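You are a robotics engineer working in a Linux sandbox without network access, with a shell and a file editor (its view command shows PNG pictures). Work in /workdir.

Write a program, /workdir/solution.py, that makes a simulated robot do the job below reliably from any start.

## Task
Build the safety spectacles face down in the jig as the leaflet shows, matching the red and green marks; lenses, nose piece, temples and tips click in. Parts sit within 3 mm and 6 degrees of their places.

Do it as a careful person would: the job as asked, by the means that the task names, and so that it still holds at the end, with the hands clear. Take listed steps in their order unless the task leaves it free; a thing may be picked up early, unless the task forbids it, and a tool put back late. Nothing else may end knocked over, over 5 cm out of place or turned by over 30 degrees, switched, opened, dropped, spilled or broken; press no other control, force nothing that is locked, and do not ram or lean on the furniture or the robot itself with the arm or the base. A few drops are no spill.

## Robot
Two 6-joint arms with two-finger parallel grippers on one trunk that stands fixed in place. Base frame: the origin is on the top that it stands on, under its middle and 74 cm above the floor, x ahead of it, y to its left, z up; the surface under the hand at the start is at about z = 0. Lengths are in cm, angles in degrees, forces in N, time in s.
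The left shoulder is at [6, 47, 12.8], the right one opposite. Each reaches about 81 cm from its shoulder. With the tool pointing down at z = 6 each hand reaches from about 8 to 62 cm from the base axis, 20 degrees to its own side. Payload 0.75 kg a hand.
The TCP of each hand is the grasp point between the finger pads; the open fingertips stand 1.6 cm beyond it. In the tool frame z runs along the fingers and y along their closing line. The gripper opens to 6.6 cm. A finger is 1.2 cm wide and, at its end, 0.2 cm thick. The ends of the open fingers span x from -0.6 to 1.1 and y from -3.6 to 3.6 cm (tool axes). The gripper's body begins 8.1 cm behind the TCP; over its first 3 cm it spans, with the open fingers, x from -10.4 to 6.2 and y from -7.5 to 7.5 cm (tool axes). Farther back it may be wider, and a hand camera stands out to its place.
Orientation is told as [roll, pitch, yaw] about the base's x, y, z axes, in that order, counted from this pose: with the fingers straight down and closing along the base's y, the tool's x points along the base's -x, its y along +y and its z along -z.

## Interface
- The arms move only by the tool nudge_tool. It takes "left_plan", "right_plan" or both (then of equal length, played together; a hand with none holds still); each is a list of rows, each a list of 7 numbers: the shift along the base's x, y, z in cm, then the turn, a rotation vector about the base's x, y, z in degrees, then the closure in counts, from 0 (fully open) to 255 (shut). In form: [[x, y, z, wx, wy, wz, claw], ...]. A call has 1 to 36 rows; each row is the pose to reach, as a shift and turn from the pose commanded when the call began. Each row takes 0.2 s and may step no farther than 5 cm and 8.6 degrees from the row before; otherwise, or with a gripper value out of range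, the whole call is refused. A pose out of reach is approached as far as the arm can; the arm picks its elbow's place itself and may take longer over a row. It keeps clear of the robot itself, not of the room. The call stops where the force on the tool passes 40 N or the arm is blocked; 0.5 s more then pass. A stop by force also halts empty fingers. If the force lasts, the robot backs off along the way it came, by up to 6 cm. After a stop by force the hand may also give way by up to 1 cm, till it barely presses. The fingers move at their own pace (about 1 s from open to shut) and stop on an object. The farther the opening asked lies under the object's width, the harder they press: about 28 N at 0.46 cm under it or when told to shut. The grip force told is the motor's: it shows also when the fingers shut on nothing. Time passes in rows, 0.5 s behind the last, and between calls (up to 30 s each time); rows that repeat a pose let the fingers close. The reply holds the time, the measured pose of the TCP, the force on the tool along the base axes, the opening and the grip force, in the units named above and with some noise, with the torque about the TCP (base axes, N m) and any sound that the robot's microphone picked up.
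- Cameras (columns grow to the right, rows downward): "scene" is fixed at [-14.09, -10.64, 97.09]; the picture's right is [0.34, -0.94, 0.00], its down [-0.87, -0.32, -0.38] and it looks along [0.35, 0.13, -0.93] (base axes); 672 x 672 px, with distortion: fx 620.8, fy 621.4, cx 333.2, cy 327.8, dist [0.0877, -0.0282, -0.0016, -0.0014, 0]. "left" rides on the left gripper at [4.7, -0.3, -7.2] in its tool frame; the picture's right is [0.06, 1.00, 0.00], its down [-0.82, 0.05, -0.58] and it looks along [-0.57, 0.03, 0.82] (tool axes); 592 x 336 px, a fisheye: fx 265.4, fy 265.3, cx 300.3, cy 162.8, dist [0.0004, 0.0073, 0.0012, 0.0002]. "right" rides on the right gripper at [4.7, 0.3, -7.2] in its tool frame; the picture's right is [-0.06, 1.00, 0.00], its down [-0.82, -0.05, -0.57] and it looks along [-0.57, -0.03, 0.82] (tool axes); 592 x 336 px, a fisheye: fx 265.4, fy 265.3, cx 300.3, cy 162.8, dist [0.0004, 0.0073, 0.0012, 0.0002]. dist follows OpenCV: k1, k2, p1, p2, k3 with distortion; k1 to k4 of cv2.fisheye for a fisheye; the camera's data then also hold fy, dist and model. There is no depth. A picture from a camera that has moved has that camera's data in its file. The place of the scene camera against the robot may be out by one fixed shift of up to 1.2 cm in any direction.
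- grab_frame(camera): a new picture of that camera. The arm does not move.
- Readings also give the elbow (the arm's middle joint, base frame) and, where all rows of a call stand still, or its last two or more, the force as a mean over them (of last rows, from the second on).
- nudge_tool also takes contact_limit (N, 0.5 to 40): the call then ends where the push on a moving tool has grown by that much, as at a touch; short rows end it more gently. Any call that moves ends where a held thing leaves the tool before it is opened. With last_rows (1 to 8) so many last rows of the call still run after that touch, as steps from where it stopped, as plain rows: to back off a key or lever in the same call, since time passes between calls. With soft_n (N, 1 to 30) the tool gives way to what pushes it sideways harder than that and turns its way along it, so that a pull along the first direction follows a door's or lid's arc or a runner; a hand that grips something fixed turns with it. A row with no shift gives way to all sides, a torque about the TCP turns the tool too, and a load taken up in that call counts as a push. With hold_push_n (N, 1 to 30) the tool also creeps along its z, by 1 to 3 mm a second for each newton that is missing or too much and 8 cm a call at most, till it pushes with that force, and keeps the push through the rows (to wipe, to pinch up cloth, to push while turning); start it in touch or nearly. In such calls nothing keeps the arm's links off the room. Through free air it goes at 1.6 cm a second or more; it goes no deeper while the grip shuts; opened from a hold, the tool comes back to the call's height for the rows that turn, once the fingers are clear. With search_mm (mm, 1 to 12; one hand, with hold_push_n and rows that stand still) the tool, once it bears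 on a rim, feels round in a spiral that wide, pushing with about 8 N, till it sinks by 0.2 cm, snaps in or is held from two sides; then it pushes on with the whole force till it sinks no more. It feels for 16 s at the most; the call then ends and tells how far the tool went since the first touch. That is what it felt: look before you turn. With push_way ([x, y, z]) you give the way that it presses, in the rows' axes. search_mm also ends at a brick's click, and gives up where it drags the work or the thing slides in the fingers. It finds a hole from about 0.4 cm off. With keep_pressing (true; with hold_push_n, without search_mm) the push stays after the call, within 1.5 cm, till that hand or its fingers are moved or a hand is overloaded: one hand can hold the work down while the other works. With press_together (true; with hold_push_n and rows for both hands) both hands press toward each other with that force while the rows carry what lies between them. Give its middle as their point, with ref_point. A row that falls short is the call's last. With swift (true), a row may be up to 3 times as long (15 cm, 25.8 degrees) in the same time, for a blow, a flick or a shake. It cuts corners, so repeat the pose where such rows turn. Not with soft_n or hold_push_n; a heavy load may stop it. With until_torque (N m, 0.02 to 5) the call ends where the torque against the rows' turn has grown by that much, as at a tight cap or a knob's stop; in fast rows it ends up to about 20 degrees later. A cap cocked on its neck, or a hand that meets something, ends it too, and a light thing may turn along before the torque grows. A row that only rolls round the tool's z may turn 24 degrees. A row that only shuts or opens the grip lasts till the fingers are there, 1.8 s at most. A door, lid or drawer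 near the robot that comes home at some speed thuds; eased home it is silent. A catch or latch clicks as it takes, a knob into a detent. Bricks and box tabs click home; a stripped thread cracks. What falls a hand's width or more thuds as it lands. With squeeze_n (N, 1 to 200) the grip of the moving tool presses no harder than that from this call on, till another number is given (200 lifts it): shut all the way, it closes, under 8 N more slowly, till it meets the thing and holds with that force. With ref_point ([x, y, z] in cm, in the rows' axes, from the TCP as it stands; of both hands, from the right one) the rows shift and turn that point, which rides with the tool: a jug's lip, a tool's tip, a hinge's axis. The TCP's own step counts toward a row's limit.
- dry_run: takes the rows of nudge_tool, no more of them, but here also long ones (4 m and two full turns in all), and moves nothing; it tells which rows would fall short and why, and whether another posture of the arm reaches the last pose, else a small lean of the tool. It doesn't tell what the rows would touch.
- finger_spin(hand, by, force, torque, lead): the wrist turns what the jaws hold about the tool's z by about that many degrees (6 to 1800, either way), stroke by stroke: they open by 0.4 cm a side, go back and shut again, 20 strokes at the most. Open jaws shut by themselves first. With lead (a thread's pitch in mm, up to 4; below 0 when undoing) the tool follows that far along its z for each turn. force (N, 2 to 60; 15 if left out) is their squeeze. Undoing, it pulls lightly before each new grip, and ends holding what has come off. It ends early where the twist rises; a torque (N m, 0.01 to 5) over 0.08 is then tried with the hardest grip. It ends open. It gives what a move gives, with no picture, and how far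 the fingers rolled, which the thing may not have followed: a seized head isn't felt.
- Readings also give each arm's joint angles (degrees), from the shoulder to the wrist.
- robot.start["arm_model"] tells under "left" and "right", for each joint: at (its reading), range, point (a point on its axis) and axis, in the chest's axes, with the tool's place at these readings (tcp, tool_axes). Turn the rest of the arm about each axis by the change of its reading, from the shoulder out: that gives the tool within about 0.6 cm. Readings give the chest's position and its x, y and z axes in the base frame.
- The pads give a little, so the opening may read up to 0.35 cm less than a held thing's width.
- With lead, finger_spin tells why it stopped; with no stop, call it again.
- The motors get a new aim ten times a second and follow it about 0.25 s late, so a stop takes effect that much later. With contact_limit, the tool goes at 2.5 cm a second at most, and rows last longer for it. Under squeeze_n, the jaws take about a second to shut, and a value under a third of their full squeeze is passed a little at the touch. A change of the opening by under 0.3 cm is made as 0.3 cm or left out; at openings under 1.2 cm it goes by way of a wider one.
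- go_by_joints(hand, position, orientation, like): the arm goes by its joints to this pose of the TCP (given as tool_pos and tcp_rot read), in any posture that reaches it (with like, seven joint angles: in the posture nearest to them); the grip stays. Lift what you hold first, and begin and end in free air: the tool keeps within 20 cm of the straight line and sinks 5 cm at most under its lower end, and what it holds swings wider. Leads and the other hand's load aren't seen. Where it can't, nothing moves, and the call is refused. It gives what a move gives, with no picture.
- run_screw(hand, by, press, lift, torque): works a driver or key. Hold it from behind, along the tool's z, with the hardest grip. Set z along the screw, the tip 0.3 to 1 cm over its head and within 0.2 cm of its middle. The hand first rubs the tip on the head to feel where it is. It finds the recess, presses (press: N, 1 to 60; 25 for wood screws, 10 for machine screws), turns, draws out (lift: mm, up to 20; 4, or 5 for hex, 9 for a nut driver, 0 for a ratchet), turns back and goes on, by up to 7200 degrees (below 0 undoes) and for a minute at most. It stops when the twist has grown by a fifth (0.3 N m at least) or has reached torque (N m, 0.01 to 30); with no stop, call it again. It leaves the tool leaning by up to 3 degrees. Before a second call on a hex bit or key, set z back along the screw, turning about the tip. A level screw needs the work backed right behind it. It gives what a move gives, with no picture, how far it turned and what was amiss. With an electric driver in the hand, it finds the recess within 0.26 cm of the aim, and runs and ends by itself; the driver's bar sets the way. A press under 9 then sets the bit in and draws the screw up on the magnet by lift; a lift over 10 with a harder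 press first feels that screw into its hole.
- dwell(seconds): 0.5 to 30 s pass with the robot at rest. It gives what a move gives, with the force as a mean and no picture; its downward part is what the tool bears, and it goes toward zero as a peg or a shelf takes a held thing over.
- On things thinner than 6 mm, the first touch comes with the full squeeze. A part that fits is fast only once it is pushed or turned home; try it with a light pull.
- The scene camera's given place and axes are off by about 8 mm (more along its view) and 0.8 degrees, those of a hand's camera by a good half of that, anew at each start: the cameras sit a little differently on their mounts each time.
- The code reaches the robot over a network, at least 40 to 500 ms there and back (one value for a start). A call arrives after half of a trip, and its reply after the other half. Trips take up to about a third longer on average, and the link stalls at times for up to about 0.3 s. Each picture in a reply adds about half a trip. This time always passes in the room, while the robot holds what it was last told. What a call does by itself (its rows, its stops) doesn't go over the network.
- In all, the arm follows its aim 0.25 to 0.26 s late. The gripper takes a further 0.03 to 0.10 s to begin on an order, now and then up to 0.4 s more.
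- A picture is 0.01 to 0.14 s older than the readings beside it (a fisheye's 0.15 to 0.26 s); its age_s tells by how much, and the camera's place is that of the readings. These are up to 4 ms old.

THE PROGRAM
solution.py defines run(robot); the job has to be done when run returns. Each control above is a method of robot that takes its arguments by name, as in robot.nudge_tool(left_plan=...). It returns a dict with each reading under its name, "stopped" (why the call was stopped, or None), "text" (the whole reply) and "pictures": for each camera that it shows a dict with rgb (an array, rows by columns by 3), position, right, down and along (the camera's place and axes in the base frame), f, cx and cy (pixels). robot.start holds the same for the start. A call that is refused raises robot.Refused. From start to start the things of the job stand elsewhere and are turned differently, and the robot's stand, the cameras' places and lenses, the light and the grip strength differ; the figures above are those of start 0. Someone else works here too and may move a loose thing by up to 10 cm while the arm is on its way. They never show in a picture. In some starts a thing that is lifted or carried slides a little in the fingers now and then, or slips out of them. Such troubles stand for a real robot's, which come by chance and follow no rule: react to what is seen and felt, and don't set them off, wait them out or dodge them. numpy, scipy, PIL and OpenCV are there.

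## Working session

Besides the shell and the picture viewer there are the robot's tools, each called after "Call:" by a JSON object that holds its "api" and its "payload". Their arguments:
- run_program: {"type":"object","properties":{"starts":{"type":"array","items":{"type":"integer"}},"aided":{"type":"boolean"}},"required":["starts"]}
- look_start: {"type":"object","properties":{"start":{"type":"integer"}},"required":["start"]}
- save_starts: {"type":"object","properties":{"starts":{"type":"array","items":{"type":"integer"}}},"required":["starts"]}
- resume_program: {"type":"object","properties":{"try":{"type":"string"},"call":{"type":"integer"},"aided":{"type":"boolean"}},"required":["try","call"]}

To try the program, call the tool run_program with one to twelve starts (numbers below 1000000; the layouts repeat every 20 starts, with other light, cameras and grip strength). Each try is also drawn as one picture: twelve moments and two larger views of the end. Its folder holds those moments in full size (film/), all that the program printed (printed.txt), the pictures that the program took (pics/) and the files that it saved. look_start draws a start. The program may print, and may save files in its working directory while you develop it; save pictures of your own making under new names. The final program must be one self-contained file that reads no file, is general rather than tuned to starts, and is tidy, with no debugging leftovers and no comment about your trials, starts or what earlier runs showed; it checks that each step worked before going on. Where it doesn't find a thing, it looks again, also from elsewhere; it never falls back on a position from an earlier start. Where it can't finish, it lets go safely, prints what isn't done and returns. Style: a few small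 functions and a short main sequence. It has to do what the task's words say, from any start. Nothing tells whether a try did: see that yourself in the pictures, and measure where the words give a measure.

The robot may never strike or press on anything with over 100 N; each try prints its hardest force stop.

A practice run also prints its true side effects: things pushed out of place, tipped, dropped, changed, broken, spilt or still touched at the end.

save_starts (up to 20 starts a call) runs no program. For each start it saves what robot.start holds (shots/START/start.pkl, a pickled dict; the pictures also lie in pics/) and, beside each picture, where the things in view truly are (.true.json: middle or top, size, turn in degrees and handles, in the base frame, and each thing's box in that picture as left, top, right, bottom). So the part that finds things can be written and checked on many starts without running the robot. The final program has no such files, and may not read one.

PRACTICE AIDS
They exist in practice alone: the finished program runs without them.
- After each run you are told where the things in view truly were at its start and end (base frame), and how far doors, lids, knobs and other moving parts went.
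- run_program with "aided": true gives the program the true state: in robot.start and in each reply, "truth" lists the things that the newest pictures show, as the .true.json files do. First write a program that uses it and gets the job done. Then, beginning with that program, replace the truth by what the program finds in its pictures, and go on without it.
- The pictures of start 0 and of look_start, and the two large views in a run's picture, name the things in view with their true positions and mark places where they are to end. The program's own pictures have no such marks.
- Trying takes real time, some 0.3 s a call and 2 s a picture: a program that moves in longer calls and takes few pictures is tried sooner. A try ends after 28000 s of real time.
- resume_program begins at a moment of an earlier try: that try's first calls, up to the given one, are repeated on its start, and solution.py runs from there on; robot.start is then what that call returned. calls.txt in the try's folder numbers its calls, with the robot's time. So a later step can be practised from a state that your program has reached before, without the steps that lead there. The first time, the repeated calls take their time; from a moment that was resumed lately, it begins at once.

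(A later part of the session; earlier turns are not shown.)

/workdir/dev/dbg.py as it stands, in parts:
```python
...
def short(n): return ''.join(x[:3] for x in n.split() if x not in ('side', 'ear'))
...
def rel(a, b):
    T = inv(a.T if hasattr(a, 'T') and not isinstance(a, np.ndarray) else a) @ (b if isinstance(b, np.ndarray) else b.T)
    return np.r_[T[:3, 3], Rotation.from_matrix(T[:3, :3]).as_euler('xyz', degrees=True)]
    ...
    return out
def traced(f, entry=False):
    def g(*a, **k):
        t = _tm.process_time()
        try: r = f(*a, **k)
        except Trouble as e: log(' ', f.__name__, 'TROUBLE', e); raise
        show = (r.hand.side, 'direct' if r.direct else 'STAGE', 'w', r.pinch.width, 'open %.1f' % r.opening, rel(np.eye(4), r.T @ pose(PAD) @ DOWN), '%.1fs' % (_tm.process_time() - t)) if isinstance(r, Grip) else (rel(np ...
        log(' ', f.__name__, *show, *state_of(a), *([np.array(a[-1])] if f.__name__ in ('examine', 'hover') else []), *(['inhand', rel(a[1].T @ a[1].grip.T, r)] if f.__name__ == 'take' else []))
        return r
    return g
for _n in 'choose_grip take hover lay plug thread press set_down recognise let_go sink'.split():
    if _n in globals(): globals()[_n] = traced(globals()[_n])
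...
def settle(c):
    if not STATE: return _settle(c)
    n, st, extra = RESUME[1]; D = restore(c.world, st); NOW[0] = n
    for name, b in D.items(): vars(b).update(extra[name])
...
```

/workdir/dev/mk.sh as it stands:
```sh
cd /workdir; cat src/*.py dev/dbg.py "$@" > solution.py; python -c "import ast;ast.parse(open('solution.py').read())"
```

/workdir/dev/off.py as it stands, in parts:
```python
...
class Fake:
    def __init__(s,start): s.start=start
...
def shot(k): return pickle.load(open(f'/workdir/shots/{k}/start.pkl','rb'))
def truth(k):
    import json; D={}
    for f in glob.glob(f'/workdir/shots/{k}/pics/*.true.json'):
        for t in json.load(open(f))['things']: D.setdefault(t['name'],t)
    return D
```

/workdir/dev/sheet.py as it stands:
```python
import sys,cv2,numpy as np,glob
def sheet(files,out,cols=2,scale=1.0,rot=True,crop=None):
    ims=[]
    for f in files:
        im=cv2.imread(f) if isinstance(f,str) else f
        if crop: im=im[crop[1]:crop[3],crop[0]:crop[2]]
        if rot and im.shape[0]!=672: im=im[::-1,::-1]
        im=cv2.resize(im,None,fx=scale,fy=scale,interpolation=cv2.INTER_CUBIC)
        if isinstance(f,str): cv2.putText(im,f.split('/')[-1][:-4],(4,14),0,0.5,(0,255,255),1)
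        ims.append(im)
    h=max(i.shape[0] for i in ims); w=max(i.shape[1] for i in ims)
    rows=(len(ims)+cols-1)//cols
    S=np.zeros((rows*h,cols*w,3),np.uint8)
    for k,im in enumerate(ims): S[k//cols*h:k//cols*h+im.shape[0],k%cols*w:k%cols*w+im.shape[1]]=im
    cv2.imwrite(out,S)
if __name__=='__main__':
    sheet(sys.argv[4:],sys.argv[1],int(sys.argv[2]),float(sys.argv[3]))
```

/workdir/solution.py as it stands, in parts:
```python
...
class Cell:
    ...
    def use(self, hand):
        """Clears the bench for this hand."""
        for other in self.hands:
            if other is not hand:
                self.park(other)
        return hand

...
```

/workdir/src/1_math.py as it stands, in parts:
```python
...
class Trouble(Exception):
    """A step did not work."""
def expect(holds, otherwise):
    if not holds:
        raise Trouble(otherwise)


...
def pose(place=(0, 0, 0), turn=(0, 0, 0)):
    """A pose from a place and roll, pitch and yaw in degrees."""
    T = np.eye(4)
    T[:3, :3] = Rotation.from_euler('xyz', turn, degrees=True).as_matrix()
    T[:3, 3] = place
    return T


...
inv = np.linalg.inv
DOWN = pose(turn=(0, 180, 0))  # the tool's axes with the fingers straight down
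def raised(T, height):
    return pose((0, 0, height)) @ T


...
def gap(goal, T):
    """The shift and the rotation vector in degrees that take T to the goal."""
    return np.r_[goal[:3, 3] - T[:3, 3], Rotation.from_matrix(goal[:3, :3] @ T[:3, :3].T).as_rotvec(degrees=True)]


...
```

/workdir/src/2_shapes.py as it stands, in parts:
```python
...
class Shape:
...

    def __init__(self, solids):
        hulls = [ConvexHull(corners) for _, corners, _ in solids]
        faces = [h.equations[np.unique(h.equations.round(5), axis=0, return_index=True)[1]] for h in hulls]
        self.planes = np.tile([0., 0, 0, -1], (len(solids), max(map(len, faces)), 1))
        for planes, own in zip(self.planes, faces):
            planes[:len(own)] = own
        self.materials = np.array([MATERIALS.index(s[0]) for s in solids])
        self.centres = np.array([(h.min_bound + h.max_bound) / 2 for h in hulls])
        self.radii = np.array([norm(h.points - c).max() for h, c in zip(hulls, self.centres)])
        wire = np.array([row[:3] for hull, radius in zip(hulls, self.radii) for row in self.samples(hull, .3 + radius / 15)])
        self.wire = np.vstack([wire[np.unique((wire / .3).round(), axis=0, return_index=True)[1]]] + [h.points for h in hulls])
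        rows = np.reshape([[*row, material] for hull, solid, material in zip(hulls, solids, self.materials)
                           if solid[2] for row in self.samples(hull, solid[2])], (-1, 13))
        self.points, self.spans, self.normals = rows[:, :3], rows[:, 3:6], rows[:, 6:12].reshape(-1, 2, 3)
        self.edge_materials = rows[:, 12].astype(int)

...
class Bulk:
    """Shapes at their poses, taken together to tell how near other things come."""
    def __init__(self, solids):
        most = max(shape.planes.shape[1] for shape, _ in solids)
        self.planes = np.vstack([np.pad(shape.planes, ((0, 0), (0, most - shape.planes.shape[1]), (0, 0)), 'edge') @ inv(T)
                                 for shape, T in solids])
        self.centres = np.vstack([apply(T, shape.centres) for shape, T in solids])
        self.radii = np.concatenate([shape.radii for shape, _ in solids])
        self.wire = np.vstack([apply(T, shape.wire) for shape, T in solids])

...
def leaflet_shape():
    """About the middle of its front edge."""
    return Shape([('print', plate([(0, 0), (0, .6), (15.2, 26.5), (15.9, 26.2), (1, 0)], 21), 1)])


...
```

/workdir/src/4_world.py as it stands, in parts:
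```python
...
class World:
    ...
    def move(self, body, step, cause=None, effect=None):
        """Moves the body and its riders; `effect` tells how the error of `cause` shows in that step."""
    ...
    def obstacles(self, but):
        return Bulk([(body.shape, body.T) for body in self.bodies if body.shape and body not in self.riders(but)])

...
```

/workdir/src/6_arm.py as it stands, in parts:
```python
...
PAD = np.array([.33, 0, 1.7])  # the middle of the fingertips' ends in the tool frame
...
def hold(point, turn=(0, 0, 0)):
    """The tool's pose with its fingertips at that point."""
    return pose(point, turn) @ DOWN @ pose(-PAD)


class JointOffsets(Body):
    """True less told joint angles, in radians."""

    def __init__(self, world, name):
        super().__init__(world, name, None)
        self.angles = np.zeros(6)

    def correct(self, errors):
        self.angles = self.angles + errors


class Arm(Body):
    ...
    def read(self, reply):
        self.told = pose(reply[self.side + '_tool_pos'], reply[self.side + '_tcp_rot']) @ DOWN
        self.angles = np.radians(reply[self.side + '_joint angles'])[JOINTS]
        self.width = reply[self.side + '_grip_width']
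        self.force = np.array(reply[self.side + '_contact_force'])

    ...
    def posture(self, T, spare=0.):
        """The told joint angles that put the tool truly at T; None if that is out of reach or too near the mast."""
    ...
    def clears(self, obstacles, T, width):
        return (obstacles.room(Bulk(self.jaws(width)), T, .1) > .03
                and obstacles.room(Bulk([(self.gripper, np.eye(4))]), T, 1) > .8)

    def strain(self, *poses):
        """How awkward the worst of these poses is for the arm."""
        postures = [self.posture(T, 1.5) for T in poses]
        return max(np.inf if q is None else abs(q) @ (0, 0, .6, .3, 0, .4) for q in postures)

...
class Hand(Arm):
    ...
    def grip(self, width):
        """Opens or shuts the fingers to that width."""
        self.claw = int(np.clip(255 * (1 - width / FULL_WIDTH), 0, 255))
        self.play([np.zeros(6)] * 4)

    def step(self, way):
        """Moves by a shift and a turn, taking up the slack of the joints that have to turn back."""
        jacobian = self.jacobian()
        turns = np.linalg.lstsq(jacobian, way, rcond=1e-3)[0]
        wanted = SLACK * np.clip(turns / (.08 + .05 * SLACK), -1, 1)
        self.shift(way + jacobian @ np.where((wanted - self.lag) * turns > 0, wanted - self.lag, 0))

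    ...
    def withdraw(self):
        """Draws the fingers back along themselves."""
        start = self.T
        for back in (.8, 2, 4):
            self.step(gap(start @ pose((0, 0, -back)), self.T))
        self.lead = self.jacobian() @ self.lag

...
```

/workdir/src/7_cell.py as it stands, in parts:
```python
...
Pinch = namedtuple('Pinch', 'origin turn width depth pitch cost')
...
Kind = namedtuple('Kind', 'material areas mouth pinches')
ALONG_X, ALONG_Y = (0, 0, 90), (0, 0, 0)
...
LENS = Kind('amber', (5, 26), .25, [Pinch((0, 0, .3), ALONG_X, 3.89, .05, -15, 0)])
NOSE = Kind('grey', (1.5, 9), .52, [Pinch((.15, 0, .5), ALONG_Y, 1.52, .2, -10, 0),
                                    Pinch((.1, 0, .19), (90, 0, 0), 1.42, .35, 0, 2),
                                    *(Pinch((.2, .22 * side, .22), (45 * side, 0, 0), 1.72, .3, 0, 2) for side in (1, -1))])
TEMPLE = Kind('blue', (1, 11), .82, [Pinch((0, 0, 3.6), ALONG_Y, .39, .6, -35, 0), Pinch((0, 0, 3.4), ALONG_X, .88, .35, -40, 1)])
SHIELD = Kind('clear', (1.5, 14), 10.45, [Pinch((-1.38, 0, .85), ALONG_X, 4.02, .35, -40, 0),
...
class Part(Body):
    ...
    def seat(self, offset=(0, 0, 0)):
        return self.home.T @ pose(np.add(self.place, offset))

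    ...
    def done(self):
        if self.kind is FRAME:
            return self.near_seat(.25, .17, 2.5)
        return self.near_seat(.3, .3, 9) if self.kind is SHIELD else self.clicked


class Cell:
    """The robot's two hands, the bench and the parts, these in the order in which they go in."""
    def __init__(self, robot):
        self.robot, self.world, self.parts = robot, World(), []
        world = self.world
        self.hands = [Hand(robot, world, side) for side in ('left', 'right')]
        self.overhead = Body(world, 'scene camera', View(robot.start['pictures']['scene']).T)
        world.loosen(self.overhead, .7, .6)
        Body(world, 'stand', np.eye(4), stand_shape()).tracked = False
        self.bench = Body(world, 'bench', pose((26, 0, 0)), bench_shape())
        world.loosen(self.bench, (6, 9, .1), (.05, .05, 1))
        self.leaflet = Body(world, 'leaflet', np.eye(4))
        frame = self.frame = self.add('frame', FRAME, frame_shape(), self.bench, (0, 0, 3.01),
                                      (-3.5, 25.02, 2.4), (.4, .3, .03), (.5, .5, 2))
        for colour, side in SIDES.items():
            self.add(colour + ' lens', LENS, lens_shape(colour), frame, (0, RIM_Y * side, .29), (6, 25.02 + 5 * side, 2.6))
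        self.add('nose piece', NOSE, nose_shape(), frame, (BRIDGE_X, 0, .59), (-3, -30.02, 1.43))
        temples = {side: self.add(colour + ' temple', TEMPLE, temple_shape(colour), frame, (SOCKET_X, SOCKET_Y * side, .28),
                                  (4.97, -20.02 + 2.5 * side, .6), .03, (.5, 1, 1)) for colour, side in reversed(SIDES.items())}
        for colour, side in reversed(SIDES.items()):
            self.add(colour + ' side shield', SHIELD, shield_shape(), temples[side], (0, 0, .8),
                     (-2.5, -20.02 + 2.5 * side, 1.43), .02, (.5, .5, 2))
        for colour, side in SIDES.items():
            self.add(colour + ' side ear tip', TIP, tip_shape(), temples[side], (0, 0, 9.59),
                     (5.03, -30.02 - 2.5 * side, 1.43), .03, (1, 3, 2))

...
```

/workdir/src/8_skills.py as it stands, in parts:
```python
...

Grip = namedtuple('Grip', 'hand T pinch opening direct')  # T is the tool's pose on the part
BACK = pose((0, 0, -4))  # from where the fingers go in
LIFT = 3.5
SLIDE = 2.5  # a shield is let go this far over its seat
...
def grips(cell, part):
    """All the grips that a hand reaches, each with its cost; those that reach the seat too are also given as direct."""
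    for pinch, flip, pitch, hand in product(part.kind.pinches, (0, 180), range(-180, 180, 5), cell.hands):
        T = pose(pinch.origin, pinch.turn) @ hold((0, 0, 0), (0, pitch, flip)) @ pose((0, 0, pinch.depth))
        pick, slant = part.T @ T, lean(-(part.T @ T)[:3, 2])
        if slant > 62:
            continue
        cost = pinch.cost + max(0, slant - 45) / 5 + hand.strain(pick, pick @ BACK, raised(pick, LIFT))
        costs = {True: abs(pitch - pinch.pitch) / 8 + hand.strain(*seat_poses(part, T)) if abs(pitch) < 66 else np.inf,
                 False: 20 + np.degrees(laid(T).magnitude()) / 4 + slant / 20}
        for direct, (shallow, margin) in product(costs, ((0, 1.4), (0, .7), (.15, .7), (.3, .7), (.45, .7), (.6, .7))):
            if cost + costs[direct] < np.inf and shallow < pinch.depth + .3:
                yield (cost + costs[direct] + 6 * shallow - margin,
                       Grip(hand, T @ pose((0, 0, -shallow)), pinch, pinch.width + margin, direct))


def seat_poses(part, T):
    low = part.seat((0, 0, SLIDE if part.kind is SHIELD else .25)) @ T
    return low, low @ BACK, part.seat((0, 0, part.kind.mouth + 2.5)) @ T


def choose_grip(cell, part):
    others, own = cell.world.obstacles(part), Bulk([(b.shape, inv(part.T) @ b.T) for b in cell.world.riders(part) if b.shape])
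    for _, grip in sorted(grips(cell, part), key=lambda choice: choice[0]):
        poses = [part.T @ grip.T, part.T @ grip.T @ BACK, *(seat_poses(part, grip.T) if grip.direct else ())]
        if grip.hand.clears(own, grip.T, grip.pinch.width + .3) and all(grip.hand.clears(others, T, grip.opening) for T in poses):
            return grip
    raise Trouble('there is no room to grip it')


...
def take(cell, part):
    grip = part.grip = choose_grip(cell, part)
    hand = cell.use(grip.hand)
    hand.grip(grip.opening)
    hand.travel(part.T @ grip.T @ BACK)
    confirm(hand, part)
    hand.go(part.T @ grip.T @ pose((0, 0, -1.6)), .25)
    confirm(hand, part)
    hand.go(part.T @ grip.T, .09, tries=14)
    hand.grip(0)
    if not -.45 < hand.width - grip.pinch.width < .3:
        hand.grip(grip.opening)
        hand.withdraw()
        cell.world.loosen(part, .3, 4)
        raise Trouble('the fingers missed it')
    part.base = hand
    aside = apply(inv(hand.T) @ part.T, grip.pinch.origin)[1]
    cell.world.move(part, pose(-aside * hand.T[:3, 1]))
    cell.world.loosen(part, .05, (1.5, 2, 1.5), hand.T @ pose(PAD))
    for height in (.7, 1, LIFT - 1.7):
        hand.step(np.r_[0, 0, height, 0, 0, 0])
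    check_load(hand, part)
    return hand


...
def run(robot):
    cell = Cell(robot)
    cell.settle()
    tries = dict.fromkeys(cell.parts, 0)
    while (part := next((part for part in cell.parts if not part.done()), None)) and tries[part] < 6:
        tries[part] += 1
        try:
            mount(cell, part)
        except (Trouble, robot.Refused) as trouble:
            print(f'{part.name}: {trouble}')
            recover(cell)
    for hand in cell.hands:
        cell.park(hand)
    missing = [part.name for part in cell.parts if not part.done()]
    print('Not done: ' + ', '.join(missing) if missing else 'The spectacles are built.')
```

```bash
cd /workdir && cat > dev/g1.py <<'E'
exec(open('/workdir/dev/off.py').read())
k=int(sys.argv[1]); c=Cell(Fake(shot(k))); c.settle()
print(shot(k)['arm_model']['left']['range'])
for p in c.parts:
    if p.name==sys.argv[2]: break
    p.shape=p.model; c.world.move(p,p.seat()@inv(p.T)); p.base=p.home
others, own = c.world.obstacles(p), Bulk([(p.shape,np.eye(4))])
for pinch,flip,h in product(p.kind.pinches,(0,180),c.hands):
  for pitch in range(-60,-15,10):
    T = pose(pinch.origin, pinch.turn) @ hold((0, 0, 0), (0, pitch, flip)) @ pose((0, 0, pinch.depth))
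    P=[p.T@T,p.T@T@BACK,raised(p.T@T,LIFT),*seat_poses(p,T)]
    print(pinch.turn[2]+flip,h.side[0],pitch,''.join('+' if h.posture(x,1.5) is not None else 'o' if h.posture(x,0) is not None else '-' for x in P),''.join('+' if h.clears(others,x,pinch.width+.7) else '-' for x in P),h.clears(own,T,pinch.width+.3),end=' | ')
  print()
E
python dev/g1.py 1 "red temple"
```

```text
[[-175.0, 175.0], [-104.0, 70.0], [0.0, 0.0], [2.0, 178.0], [-175.0, 175.0], [-105.0, 126.0], [-175.0, 175.0]]
0 l -60 ooo+++ -+++++ True | 0 l -50 -o-+++ -+++++ True | 0 l -40 ---+++ -+++++ True | 0 l -30 ---+++ ++++++ False | 0 l -20 ---+++ ++++++ False | 
0 r -60 +++--- -+++++ True | 0 r -50 +++--- -+++++ True | 0 r -40 +++--- -+++++ True | 0 r -30 +++--- ++++++ False | 0 r -20 +++--- ++++++ False | 
180 l -60 ---o-- ------ True | 180 l -50 ---+o+ +-++-+ True | 180 l -40 ---+++ ++++++ True | 180 l -30 ---+++ ++++++ False | 180 l -20 ---+++ ++++++ False | 
180 r -60 ------ ------ True | 180 r -50 ------ +-++-+ True | 180 r -40 o-o--- ++++++ True | 180 r -30 +o+--- ++++++ False | 180 r -20 +++--- ++++++ False | 
90 l -60 ------ ------ True | 90 l -50 ---o-- -++--+ True | 90 l -40 ---+o+ -+++-+ True | 90 l -30 ---+++ ++++++ True | 90 l -20 ---+++ ++++++ False | 
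90 r -60 ++++++ ------ True | 90 r -50 ++++++ -++--+ True | 90 r -40 ++++++ -+++-+ True | 90 r -30 +++oo- ++++++ True | 90 r -20 +++--- ++++++ False | 
270 l -60 ++++++ ---+++ True | 270 l -50 ++++++ ---+++ True | 270 l -40 ++++++ ---+++ True | 270 l -30 ++++++ --++++ True | 270 l -20 ---+++ ++++++ False | 
270 r -60 ------ ---+++ True | 270 r -50 ------ ---+++ True | 270 r -40 ------ ---+++ True | 270 r -30 +-o--- --++++ True | 270 r -20 +++--- ++++++ False | 
```

```bash
cd /workdir && python - <<'E'
s=open('src/2_shapes.py').read()
s=s.replace("    def __init__(self, solids):\n        hulls","    def __init__(self, solids, berth=0):\n        self.berth = berth  # how much wider the hands take it to be\n        hulls")
s=s.replace("""'edge') @ inv(T)
                                 for shape, T in solids])""","""'edge') @ inv(T)
                                 - (0, 0, 0, shape.berth) for shape, T in solids])""")
s=s.replace("np.concatenate([shape.radii for shape","np.concatenate([shape.radii + shape.berth for shape")
s=s.replace("(1, 0)], 21), 1)])","(1, 0)], 21), 1)], 1.5)")
open('src/2_shapes.py','w').write(s)
s=open('src/6_arm.py').read()
s=s.replace("abs(q) @ (0, 0, .6, .3, 0, .4)","1.5 + abs(q) @ (0, 0, -.8, .3, 0, .5)").replace("self.posture(T, 1.5)","self.posture(T, 1)")
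s=s.replace('''        """Draws the fingers back along themselves."""
        start = self.T
        for back in (.8, 2, 4):
            self.step(gap(start @ pose((0, 0, -back)), self.T))
''','''        start = self.T
        for share in (.2, .5, 1):
            self.step(gap(backed(start, share), self.T))
''')
s=s.replace('''class JointOffsets''','''def backed(T, share=1.):
    """The tool's pose on its way to a grip or from it."""
    return raised(T @ pose((0, 0, -2.5 * share)), 1.5 * share)


class JointOffsets''')
open('src/6_arm.py','w').write(s)
s=open('src/8_skills.py').read()
s=s.replace("BACK = pose((0, 0, -4))  # from where the fingers go in\n","").replace("pick @ BACK","backed(pick)").replace("low @ BACK","backed(low)").replace("part.T @ grip.T @ BACK","backed(part.T @ grip.T)").replace("part.T @ grip.T @ pose((0, 0, -1.6))","backed(part.T @ grip.T, .4)")
open('src/8_skills.py','w').write(s)
s=open('src/7_cell.py').read()
s=s.replace("TEMPLE = Kind('blue', (1, 11), .82, [Pinch((0, 0, 3.6), ALONG_Y, .39, .6, -35, 0), Pinch((0, 0, 3.4), ALONG_X, .88, .35, -40, 1)])",
"""TEMPLE = Kind('blue', (1, 11), .82, [Pinch((0, 0, 3.6), ALONG_Y, .39, .6, -35, 0), Pinch((0, 0, 3.4), ALONG_X, .88, .35, -40, 1),
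                                     Pinch((0, 0, 4.8), ALONG_X, .88, .35, -40, 3)])""")
open('src/7_cell.py','w').write(s)
E
cat > dev/g0.py <<'E'
exec(open('/workdir/dev/off.py').read())
import time
for k in map(int,sys.argv[1:]):
    c=Cell(Fake(shot(k))); c.settle(); TR=truth(k); print('%2d'%k,c.bench.T[:2,3].round(),end=' ')
    for p in c.parts:
        if p.kind is LENS: p.shape=p.model
        if p.kind is NOSE:
            t=TR.get('nose piece')
            if t: p.T=pose((*t['centre'][:2],0),(0,0,t['yaw']+90))@pose((.9,0,.66),(0,-12.8,0)); p.shape=p.model
        if p.shape:
            try:
                g=choose_grip(c,p); r=rel(np.eye(4),g.T@pose(PAD)@DOWN); print(short(p.name)[::3]+short(p.name)[-1],g.hand.side[0]+('' if g.direct else 'STAGE')+str(p.kind.pinches.index(g.pinch))+('t' if g.opening-g.pinch.width<1 else ''),'%d/%d'%(round(r[4]),round(r[5])),end=' | ')
            except Trouble as e: print(short(p.name),'NONE',end=' | ')
        p.shape=p.model; c.world.move(p,p.seat()@inv(p.T)); p.base=p.home
    print()
E
python dev/g0.py 0 1 2 3 4 5 6 7 8 9 > /tmp/1.txt & python dev/g0.py 10 11 12 13 14 15 16 17 18 19 > /tmp/2.txt; wait; cat /tmp/1.txt /tmp/2.txt
```

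```text
 0 [26.  2.] fa l0 -10/-90 | rln l0 -15/-90 | gln l0 -15/-90 | npe r0 -10/180 | gtm r0 -35/0 | rtm r1 -30/90 | gsi r0 -40/90 | rsi r0 -40/90 | rtp r0 -50/90 | gtp r0 -50/90 | 
 1 [31.  7.] fa l0 -10/-90 | rln l0 -15/-90 | gln l0 -15/-90 | npe l0 -10/0 | gtm r0 -35/0 | rtm rSTAGE0 -35/0 | gsi r0 -40/90 | rsi l0 -20/-90 | rtp r0 -50/90 | gtp r0 -50/90 | 
 2 [31. -3.] fa l0 -10/-90 | rln l0 -15/-90 | gln l0 -15/-90 | npe r0 -10/0 | gtm r0 -35/0 | rtm r0 -35/0 | gsi r0 -40/90 | rsi r0 -40/90 | rtp r0 -50/90 | gtp r0 -50/90 | 
 3 [31.  2.] fa l0 -10/-90 | rln l0 -15/-90 | gln l0 -15/-90 | npe r0t -20/0 | gtm r0 -35/0 | rtm r1 -30/90 | gsi r0 -40/90 | rsi r0 -40/90 | rtp r0 -50/90 | gtp r0 -50/90 | 
 4 [26. 12.] fa l0 -10/-90 | rln l0 -15/-90 | gln l0 -15/-90 | npe rSTAGE0 -15/180 | gtm r0 -35/0 | rtm l0 -35/0 | gsi r0 -40/90 | rsi l0 -20/-90 | rtp r0 -50/90 | gtp l0t -45/-90 | 
 5 [21.  7.] fa l0 -10/-90 | rln l0 -15/-90 | gln l0 -15/-90 | npe l0 -10/180 | gtm r1 -30/90 | rtm r1 -30/90 | gsi r0 -40/90 | rsi r0 -40/90 | rtp r0 -50/90 | gtp r0 -50/90 | 
 6 [21. -8.] fa l0 -10/-90 | rln l0 -15/-90 | gln l0 -15/-90 | npe r0 -10/180 | gtm r0 -35/0 | rtm r1 -30/90 | gsi r0 -25/90 | rsi r0 -35/90 | rtp r0 -50/90 | gtp r0 -50/90 | 
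 7 [31.  7.] fa l0 -10/-90 | rln l0 -15/-90 | gln l0 -15/-90 | npe l0t -15/180 | gtm r0 -35/0 | rtm r2 -35/90 | gsi r0 -40/90 | rsi r0 -40/90 | rtp r0 -50/90 | gtp r0 -50/90 | 
 8 [31. -3.] fa l0 -10/-90 | rln l0 -15/-90 | gln l0 -15/-90 | npe r0 -10/0 | gtm r0 -35/0 | rtm r0 -35/0 | gsi r0 -40/90 | rsi r0 -40/90 | rtp r0 -50/90 | gtp r0 -50/90 | 
 9 [32. -3.] fa l0 -10/-90 | rln l0 -15/-90 | gln l0 -15/-90 | npe r0 -15/0 | gtm r0 -35/0 | rtm r0 -35/0 | gsi r0 -40/90 | rsi r0 -40/90 | rtp r0 -50/90 | gtp r0 -50/90 | 
10 [31.  2.] fa l0 -10/-90 | rln l0 -15/-90 | gln l0 -15/-90 | npe r0 -5/0 | gtm r0 -35/0 | rtm r1 -30/90 | gsi r0 -40/90 | rsi r0 -40/90 | rtp r0 -50/90 | gtp r0 -50/90 | 
11 [26.  2.] fa l0 -10/-90 | rln l0 -15/-90 | gln l0 -15/-90 | npe r0 -10/0 | gtm r0 -35/0 | rtm r1 -30/90 | gsi r0 -40/90 | rsi r0 -40/90 | rtp r0 -50/90 | gtp r0 -50/90 | 
12 [21.  2.] fa l0 -10/-90 | rln l0 -15/-90 | gln l0 -15/-90 | npe l0t -30/0 | gtm r0t -30/0 | rtm r1 -30/90 | gsi r0 -40/90 | rsi r0 -40/90 | rtp r0 -50/90 | gtp r0 -50/90 | 
13 [25. -3.] fa l0 -10/-90 | rln l0 -15/-90 | gln l0 -15/-90 | gtm r0 -35/0 | rtm r0 -35/0 | gsi r0 -40/90 | rsi r0 -40/90 | rtp r0 -50/90 | gtp r0 -50/90 | 
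14 [25. -4.] fa l0 -10/-90 | rln l0 -15/-90 | gln l0 -15/-90 | npe r0 -10/0 | gtm r0 -35/0 | rtm r0 -35/0 | gsi r0 -40/90 | rsi r0 -40/90 | rtp r0 -50/90 | gtp r0 -50/90 | 
15 [30.  7.] fa l0 -10/-90 | rln l0 -15/-90 | gln l0 -15/-90 | npe l0 -10/0 | gtm r0 -35/0 | rtm r2 -35/90 | gsi r0 -40/90 | rsi r0 -40/90 | rtp r0 -50/90 | gtp r0 -50/90 | 
16 [26.  7.] fa l0 -10/-90 | rln l0 -15/-90 | gln l0 -15/-90 | npe l0 -25/180 | gtm r0 -35/0 | rtm r1 -30/90 | gsi r0 -40/90 | rsi r0 -40/90 | rtp r0 -50/90 | gtp r0 -50/90 | 
17 [31.  7.] fa l0 -10/-90 | rln l0 -15/-90 | gln l0 -15/-90 | npe l0 -10/0 | gtm r0 -35/0 | rtm r2 -35/90 | gsi r0 -40/90 | rsi r0 -40/90 | rtp r0 -50/90 | gtp r0 -50/90 | 
18 [26.  2.] fa l0 -10/-90 | rln l0 -15/-90 | gln l0 -15/-90 | npe r0 -5/0 | gtm r0 -35/0 | rtm r1 -30/90 | gsi r0 -40/90 | rsi r0 -40/90 | rtp r0 -50/90 | gtp r0 -50/90 | 
19 [31. -4.] fa l0 -10/-90 | rln l0 -15/-90 | gln l0 -15/-90 | npe r0 -10/0 | gtm r0 -35/0 | rtm r0 -35/0 | gsi r0 -40/90 | rsi r0 -40/90 | rtp r0 -50/90 | gtp r0 -50/90 | 
```

```bash
cd /workdir && python - <<'E'
s=open('src/8_skills.py').read()
s=s.replace("'hand T pinch opening direct')","'cost hand T pinch opening direct')")
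s=s.replace('''                yield (cost + costs[direct] + 6 * shallow - margin,
                       Grip(hand, T @ pose((0, 0, -shallow)), pinch, pinch.width + margin, direct))
''','''                yield Grip(cost + costs[direct] + 6 * shallow - margin, hand, T @ pose((0, 0, -shallow)), pinch,
                           pinch.width + margin, direct)
''')
s=s.replace("for _, grip in sorted(grips(cell, part), key=lambda choice: choice[0]):","for grip in sorted(grips(cell, part), key=lambda grip: grip.cost):")
s=s.replace('''    raise Trouble('there is no room to grip it')
''','''    return Grip(np.inf, *[None] * 5)


def next_part(cell):
    """The first part that is not in yet; of a pair, the one that leaves the better grips for both."""
    def cost(first, second):
        T, own = first.T, choose_grip(cell, first).cost
        first.T = first.seat()
        other, first.T = choose_grip(cell, second).cost, T
        return own + other

    waiting = sorted((part for part in cell.parts if not part.done()), key=lambda part: part.base not in cell.hands)
    pair = [part for part in waiting if part.kind is waiting[0].kind and part.shape and part.base is cell.bench]
    if len(pair) == 2 and cost(*pair[::-1]) < cost(*pair) - 1:
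        return pair[1]
    return waiting[0] if waiting else None
''')
s=s.replace("    hand = cell.use(grip.hand)\n","    expect(grip.hand, 'there is no room to grip it')\n    hand = cell.use(grip.hand)\n")
s=s.replace("(part := next((part for part in cell.parts if not part.done()), None))","(part := next_part(cell))")
open('src/8_skills.py','w').write(s)
s=open('dev/dbg.py').read()
s=s.replace("for _n in 'choose_grip take","for _n in 'take").replace("*(['inhand', rel(a[1].T @ a[1].grip.T, r)] if","*(['inhand', rel(a[1].T @ a[1].grip.T, r), 'grip', gtext(a[1].grip)] if")
s=s.replace("def traced(","def gtext(r): return '%s %s w%.2f open %.1f %s' % (r.hand.side, 'direct' if r.direct else 'STAGE', r.pinch.width, r.opening, rel(np.eye(4), r.T @ pose(PAD) @ DOWN).round(1))\ndef traced(")
open('dev/dbg.py','w').write(s)
s=open('dev/g0.py').read()
s=s.replace("""    for p in c.parts:
""","""    while p:=next_part(c):
""").replace("p.base=p.home","p.base=p.home; p.clicked=True")
open('dev/g0.py','w').write(s)
E
python dev/g0.py 1 4 7 15; sh dev/mk.sh
```

```text
 1 [31.  7.] fa l0 -10/-90 | rln l0 -15/-90 | gln l0 -15/-90 | npe l0 -10/0 | rtm l1 -40/-90 | gtm r0 -35/0 | gsi r0 -40/90 | rsi l0 -20/-90 | rtp r0 -50/90 | gtp r0 -50/90 | 
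 4 [26. 12.] fa l0 -10/-90 | rln l0 -15/-90 | gln l0 -15/-90 | npe rSTAGE0 -15/180 | gtm r0 -35/0 | rtm l0 -35/0 | gsi r0 -40/90 | rsi l0 -20/-90 | rtp r0 -50/90 | gtp l0t -45/-90 | 
 7 [31.  7.] fa l0 -10/-90 | rln l0 -15/-90 | gln l0 -15/-90 | npe l0t -15/180 | rtm l1 -40/-90 | gtm r0 -35/0 | gsi r0 -40/90 | rsi r0 -40/90 | rtp r0 -50/90 | gtp r0 -50/90 | 
15 [30.  7.] fa l0 -10/-90 | rln l0 -15/-90 | gln l0 -15/-90 | npe l0 -10/0 | rtm l1 -40/-90 | gtm r0 -35/0 | gsi r0 -40/90 | rsi r0 -40/90 | rtp r0 -50/90 | gtp r0 -50/90 | 
```

Call:
{"api": "run_program", "payload": {"starts": [0,2,5], "aided": true}}

```text
start 0: the program ran to its end; ended at 865 s after 962 calls; force stops 1, the hardest at 40 N; side effects: none; picture: runs/022_start0/film.png
truly, at the start (base frame, cm): frame front middle [22.5, 27.0, 3.0], turned -90.0 degrees; side shield middle [22.1, -15.5, 3.2], turned -90.0 degrees; side shield middle [22.1, -20.5, 3.2], turned -90.0 degrees; red-dot lens middle [32.0, 32.0, 2.8], turned -90.0 degrees; red-band temple middle [31.0, -15.5, 6.2], turned -90.0 degrees; ear tip middle [29.9, -25.5, 4.0], turned -90.0 degrees; green-dot lens middle [32.2, 22.0, 2.8], turned -92.0 degrees; green-band temple middle [31.0, -20.5, 6.2], turned -90.0 degrees; ear tip middle [29.9, -30.5, 4.0], turned -90.0 degrees; nose piece middle [30.6, -38.3, 0.8], turned 94.0 degrees; leaflet middle [51.0, -10.6, 13.3], turned -93.0 degrees; steel test ball middle [44.0, 29.0, 1.2], turned -90.0 degrees
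truly, at the end (base frame, cm): frame front middle [26.0, 1.9, 3.6], turned -90.0 degrees; side shield middle [22.1, -15.5, 3.2], turned -90.0 degrees; side shield middle [22.1, -20.5, 3.2], turned -90.0 degrees; red-dot lens middle [25.9, 5.7, 3.6], turned -89.0 degrees; red-band temple middle [31.0, -15.5, 6.2], turned -90.0 degrees; ear tip middle [29.9, -25.5, 4.0], turned -90.0 degrees; green-dot lens middle [32.2, 22.0, 2.8], turned -92.0 degrees; green-band temple middle [31.0, -20.5, 6.2], turned -90.0 degrees; ear tip middle [29.9, -30.5, 4.0], turned -90.0 degrees; nose piece middle [30.6, -38.3, 0.8], turned 94.0 degrees; steel test ball middle [44.0, 29.0, 1.2], turned -90.0 degrees; leaflet middle [51.0, -10.6, 13.3], turned -93.0 degrees
red lens: it does not go in
red lens: it does not go in
red lens: it does not go in
red lens: it does not go in
red lens: it does not go in
red lens: it is not in its seat
Not done: red lens, green lens, nose piece, green temple, red temple, green side shield, red side shield, red side ear tip, green side ear tip

start 2: the program crashed; ended at 578 s after 458 calls; force stops 1, the hardest at 62 N; side effects: sp lens green is still touched; picture: runs/022_start2/film.png
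truly, at the start (base frame, cm): frame front middle [28.0, 22.0, 3.0], turned -91.0 degrees; side shield middle [27.1, -20.5, 3.2], turned -90.0 degrees; side shield middle [27.1, -25.5, 3.2], turned -90.0 degrees; red-dot lens middle [37.0, 27.0, 2.8], turned -90.0 degrees; red-band temple middle [36.0, -20.5, 6.2], turned -90.0 degrees; ear tip middle [34.9, -30.5, 4.0], turned -90.0 degrees; green-dot lens middle [37.0, 18.8, 2.6], turned -98.0 degrees; green-band temple middle [36.0, -25.5, 6.2], turned -90.0 degrees; ear tip middle [34.9, -35.5, 4.0], turned -90.0 degrees; nose piece middle [42.7, -44.0, 0.8], turned -57.0 degrees; leaflet middle [52.0, -10.9, 13.3], turned -79.0 degrees
truly, at the end (base frame, cm): frame front middle [30.9, -3.0, 3.6], turned -90.0 degrees; side shield middle [27.1, -20.5, 3.2], turned -90.0 degrees; side shield middle [27.1, -25.5, 3.2], turned -90.0 degrees; red-dot lens middle [30.9, 0.7, 3.5], turned -90.0 degrees; red-band temple middle [36.0, -20.5, 6.2], turned -90.0 degrees; ear tip middle [34.9, -30.5, 4.0], turned -90.0 degrees; green-dot lens middle [31.0, -6.3, 4.3], turned -90.0 degrees; green-band temple middle [36.0, -25.5, 6.2], turned -90.0 degrees; ear tip middle [34.9, -35.5, 4.0], turned -90.0 degrees; nose piece middle [42.7, -44.0, 0.8], turned -57.0 degrees; leaflet middle [52.0, -10.9, 13.3], turned -79.0 degrees
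red lens: it is not in its seat
green lens: it does not go in
green lens: no clear way for the left hand
green lens: no clear way for the left hand
green lens: no clear way for the left hand
green lens: no clear way for the left hand
green lens: no clear way for the left hand
Traceback (most recent call last):
  File "solution.py", line 1431, in run
    try: _run(robot)
         ~~~~^^^^^^^
  File "solution.py", line 1334, in run
    cell.park(hand)
    ~~~~~~~~~^^^^^^
  File "solution.py", line 999, in park
    hand.travel(hold((27, 44 * side, 24), (0, 0, -20 * side)), 2)
    ~~~~~~~~~~~^^^^^^^^^^^^^^^^^^^^^^^^^^^^^^^^^^^^^^^^^^^^^^^^^^
  File "solution.py", line 888, in travel
    poses = [self.tool(q) for q in self.route(goal)]
                                   ~~~~~~~~~~^^^^^^
  File "solution.py", line 805, in route
    raise Trouble(f'no clear way for the {self.side} hand')
<run_path>.Trouble: no clear way for the left hand

start 5: the program ran to its end; ended at 517 s after 385 calls; force stops 2, the hardest at 43 N; side effects: none; picture: runs/022_start5/film.png
truly, at the start (base frame, cm): frame front middle [17.5, 32.0, 3.0], turned -90.0 degrees; side shield middle [17.1, -10.5, 3.2], turned -90.0 degrees; side shield middle [17.1, -15.5, 3.2], turned -90.0 degrees; red-dot lens middle [27.0, 36.3, 2.8], turned -89.0 degrees; red-band temple middle [26.0, -10.5, 6.2], turned -90.0 degrees; ear tip middle [24.9, -20.5, 4.0], turned -90.0 degrees; green-dot lens middle [27.2, 28.4, 2.7], turned -84.0 degrees; green-band temple middle [26.0, -15.5, 6.2], turned -90.0 degrees; ear tip middle [24.9, -25.5, 4.0], turned -90.0 degrees; nose piece middle [15.4, -4.2, 1.2], turned -42.0 degrees; leaflet middle [47.4, 3.4, 13.3], turned -103.0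 degrees; steel test ball middle [39.0, 34.0, 1.2], turned -90.0 degrees
truly, at the end (base frame, cm): frame front middle [21.0, 7.0, 3.6], turned -89.0 degrees; side shield middle [17.1, -10.5, 3.2], turned -90.0 degrees; side shield middle [17.1, -15.5, 3.2], turned -90.0 degrees; red-dot lens middle [21.0, 10.8, 3.5], turned -89.0 degrees; red-band temple middle [26.0, -10.5, 6.2], turned -90.0 degrees; ear tip middle [24.9, -20.5, 4.0], turned -90.0 degrees; green-dot lens middle [21.1, 2.9, 3.6], turned -87.0 degrees; green-band temple middle [26.0, -15.5, 6.2], turned -90.0 degrees; ear tip middle [24.9, -25.5, 4.0], turned -90.0 degrees; nose piece middle [15.4, -4.2, 1.2], turned -42.0 degrees; steel test ball middle [39.0, 34.0, 1.2], turned -90.0 degrees
red lens: it is not in its seat
red lens: the fingers missed it
red lens: the fingers missed it
red lens: the fingers missed it
green lens: it is not where it was
green lens: the fingers missed it
green lens: it is not in its seat
green lens: the fingers missed it
green lens: the fingers missed it
green lens: the fingers missed it
Not done: green lens, nose piece, green temple, red temple, green side shield, red side shield, red side ear tip, green side ear tip
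```

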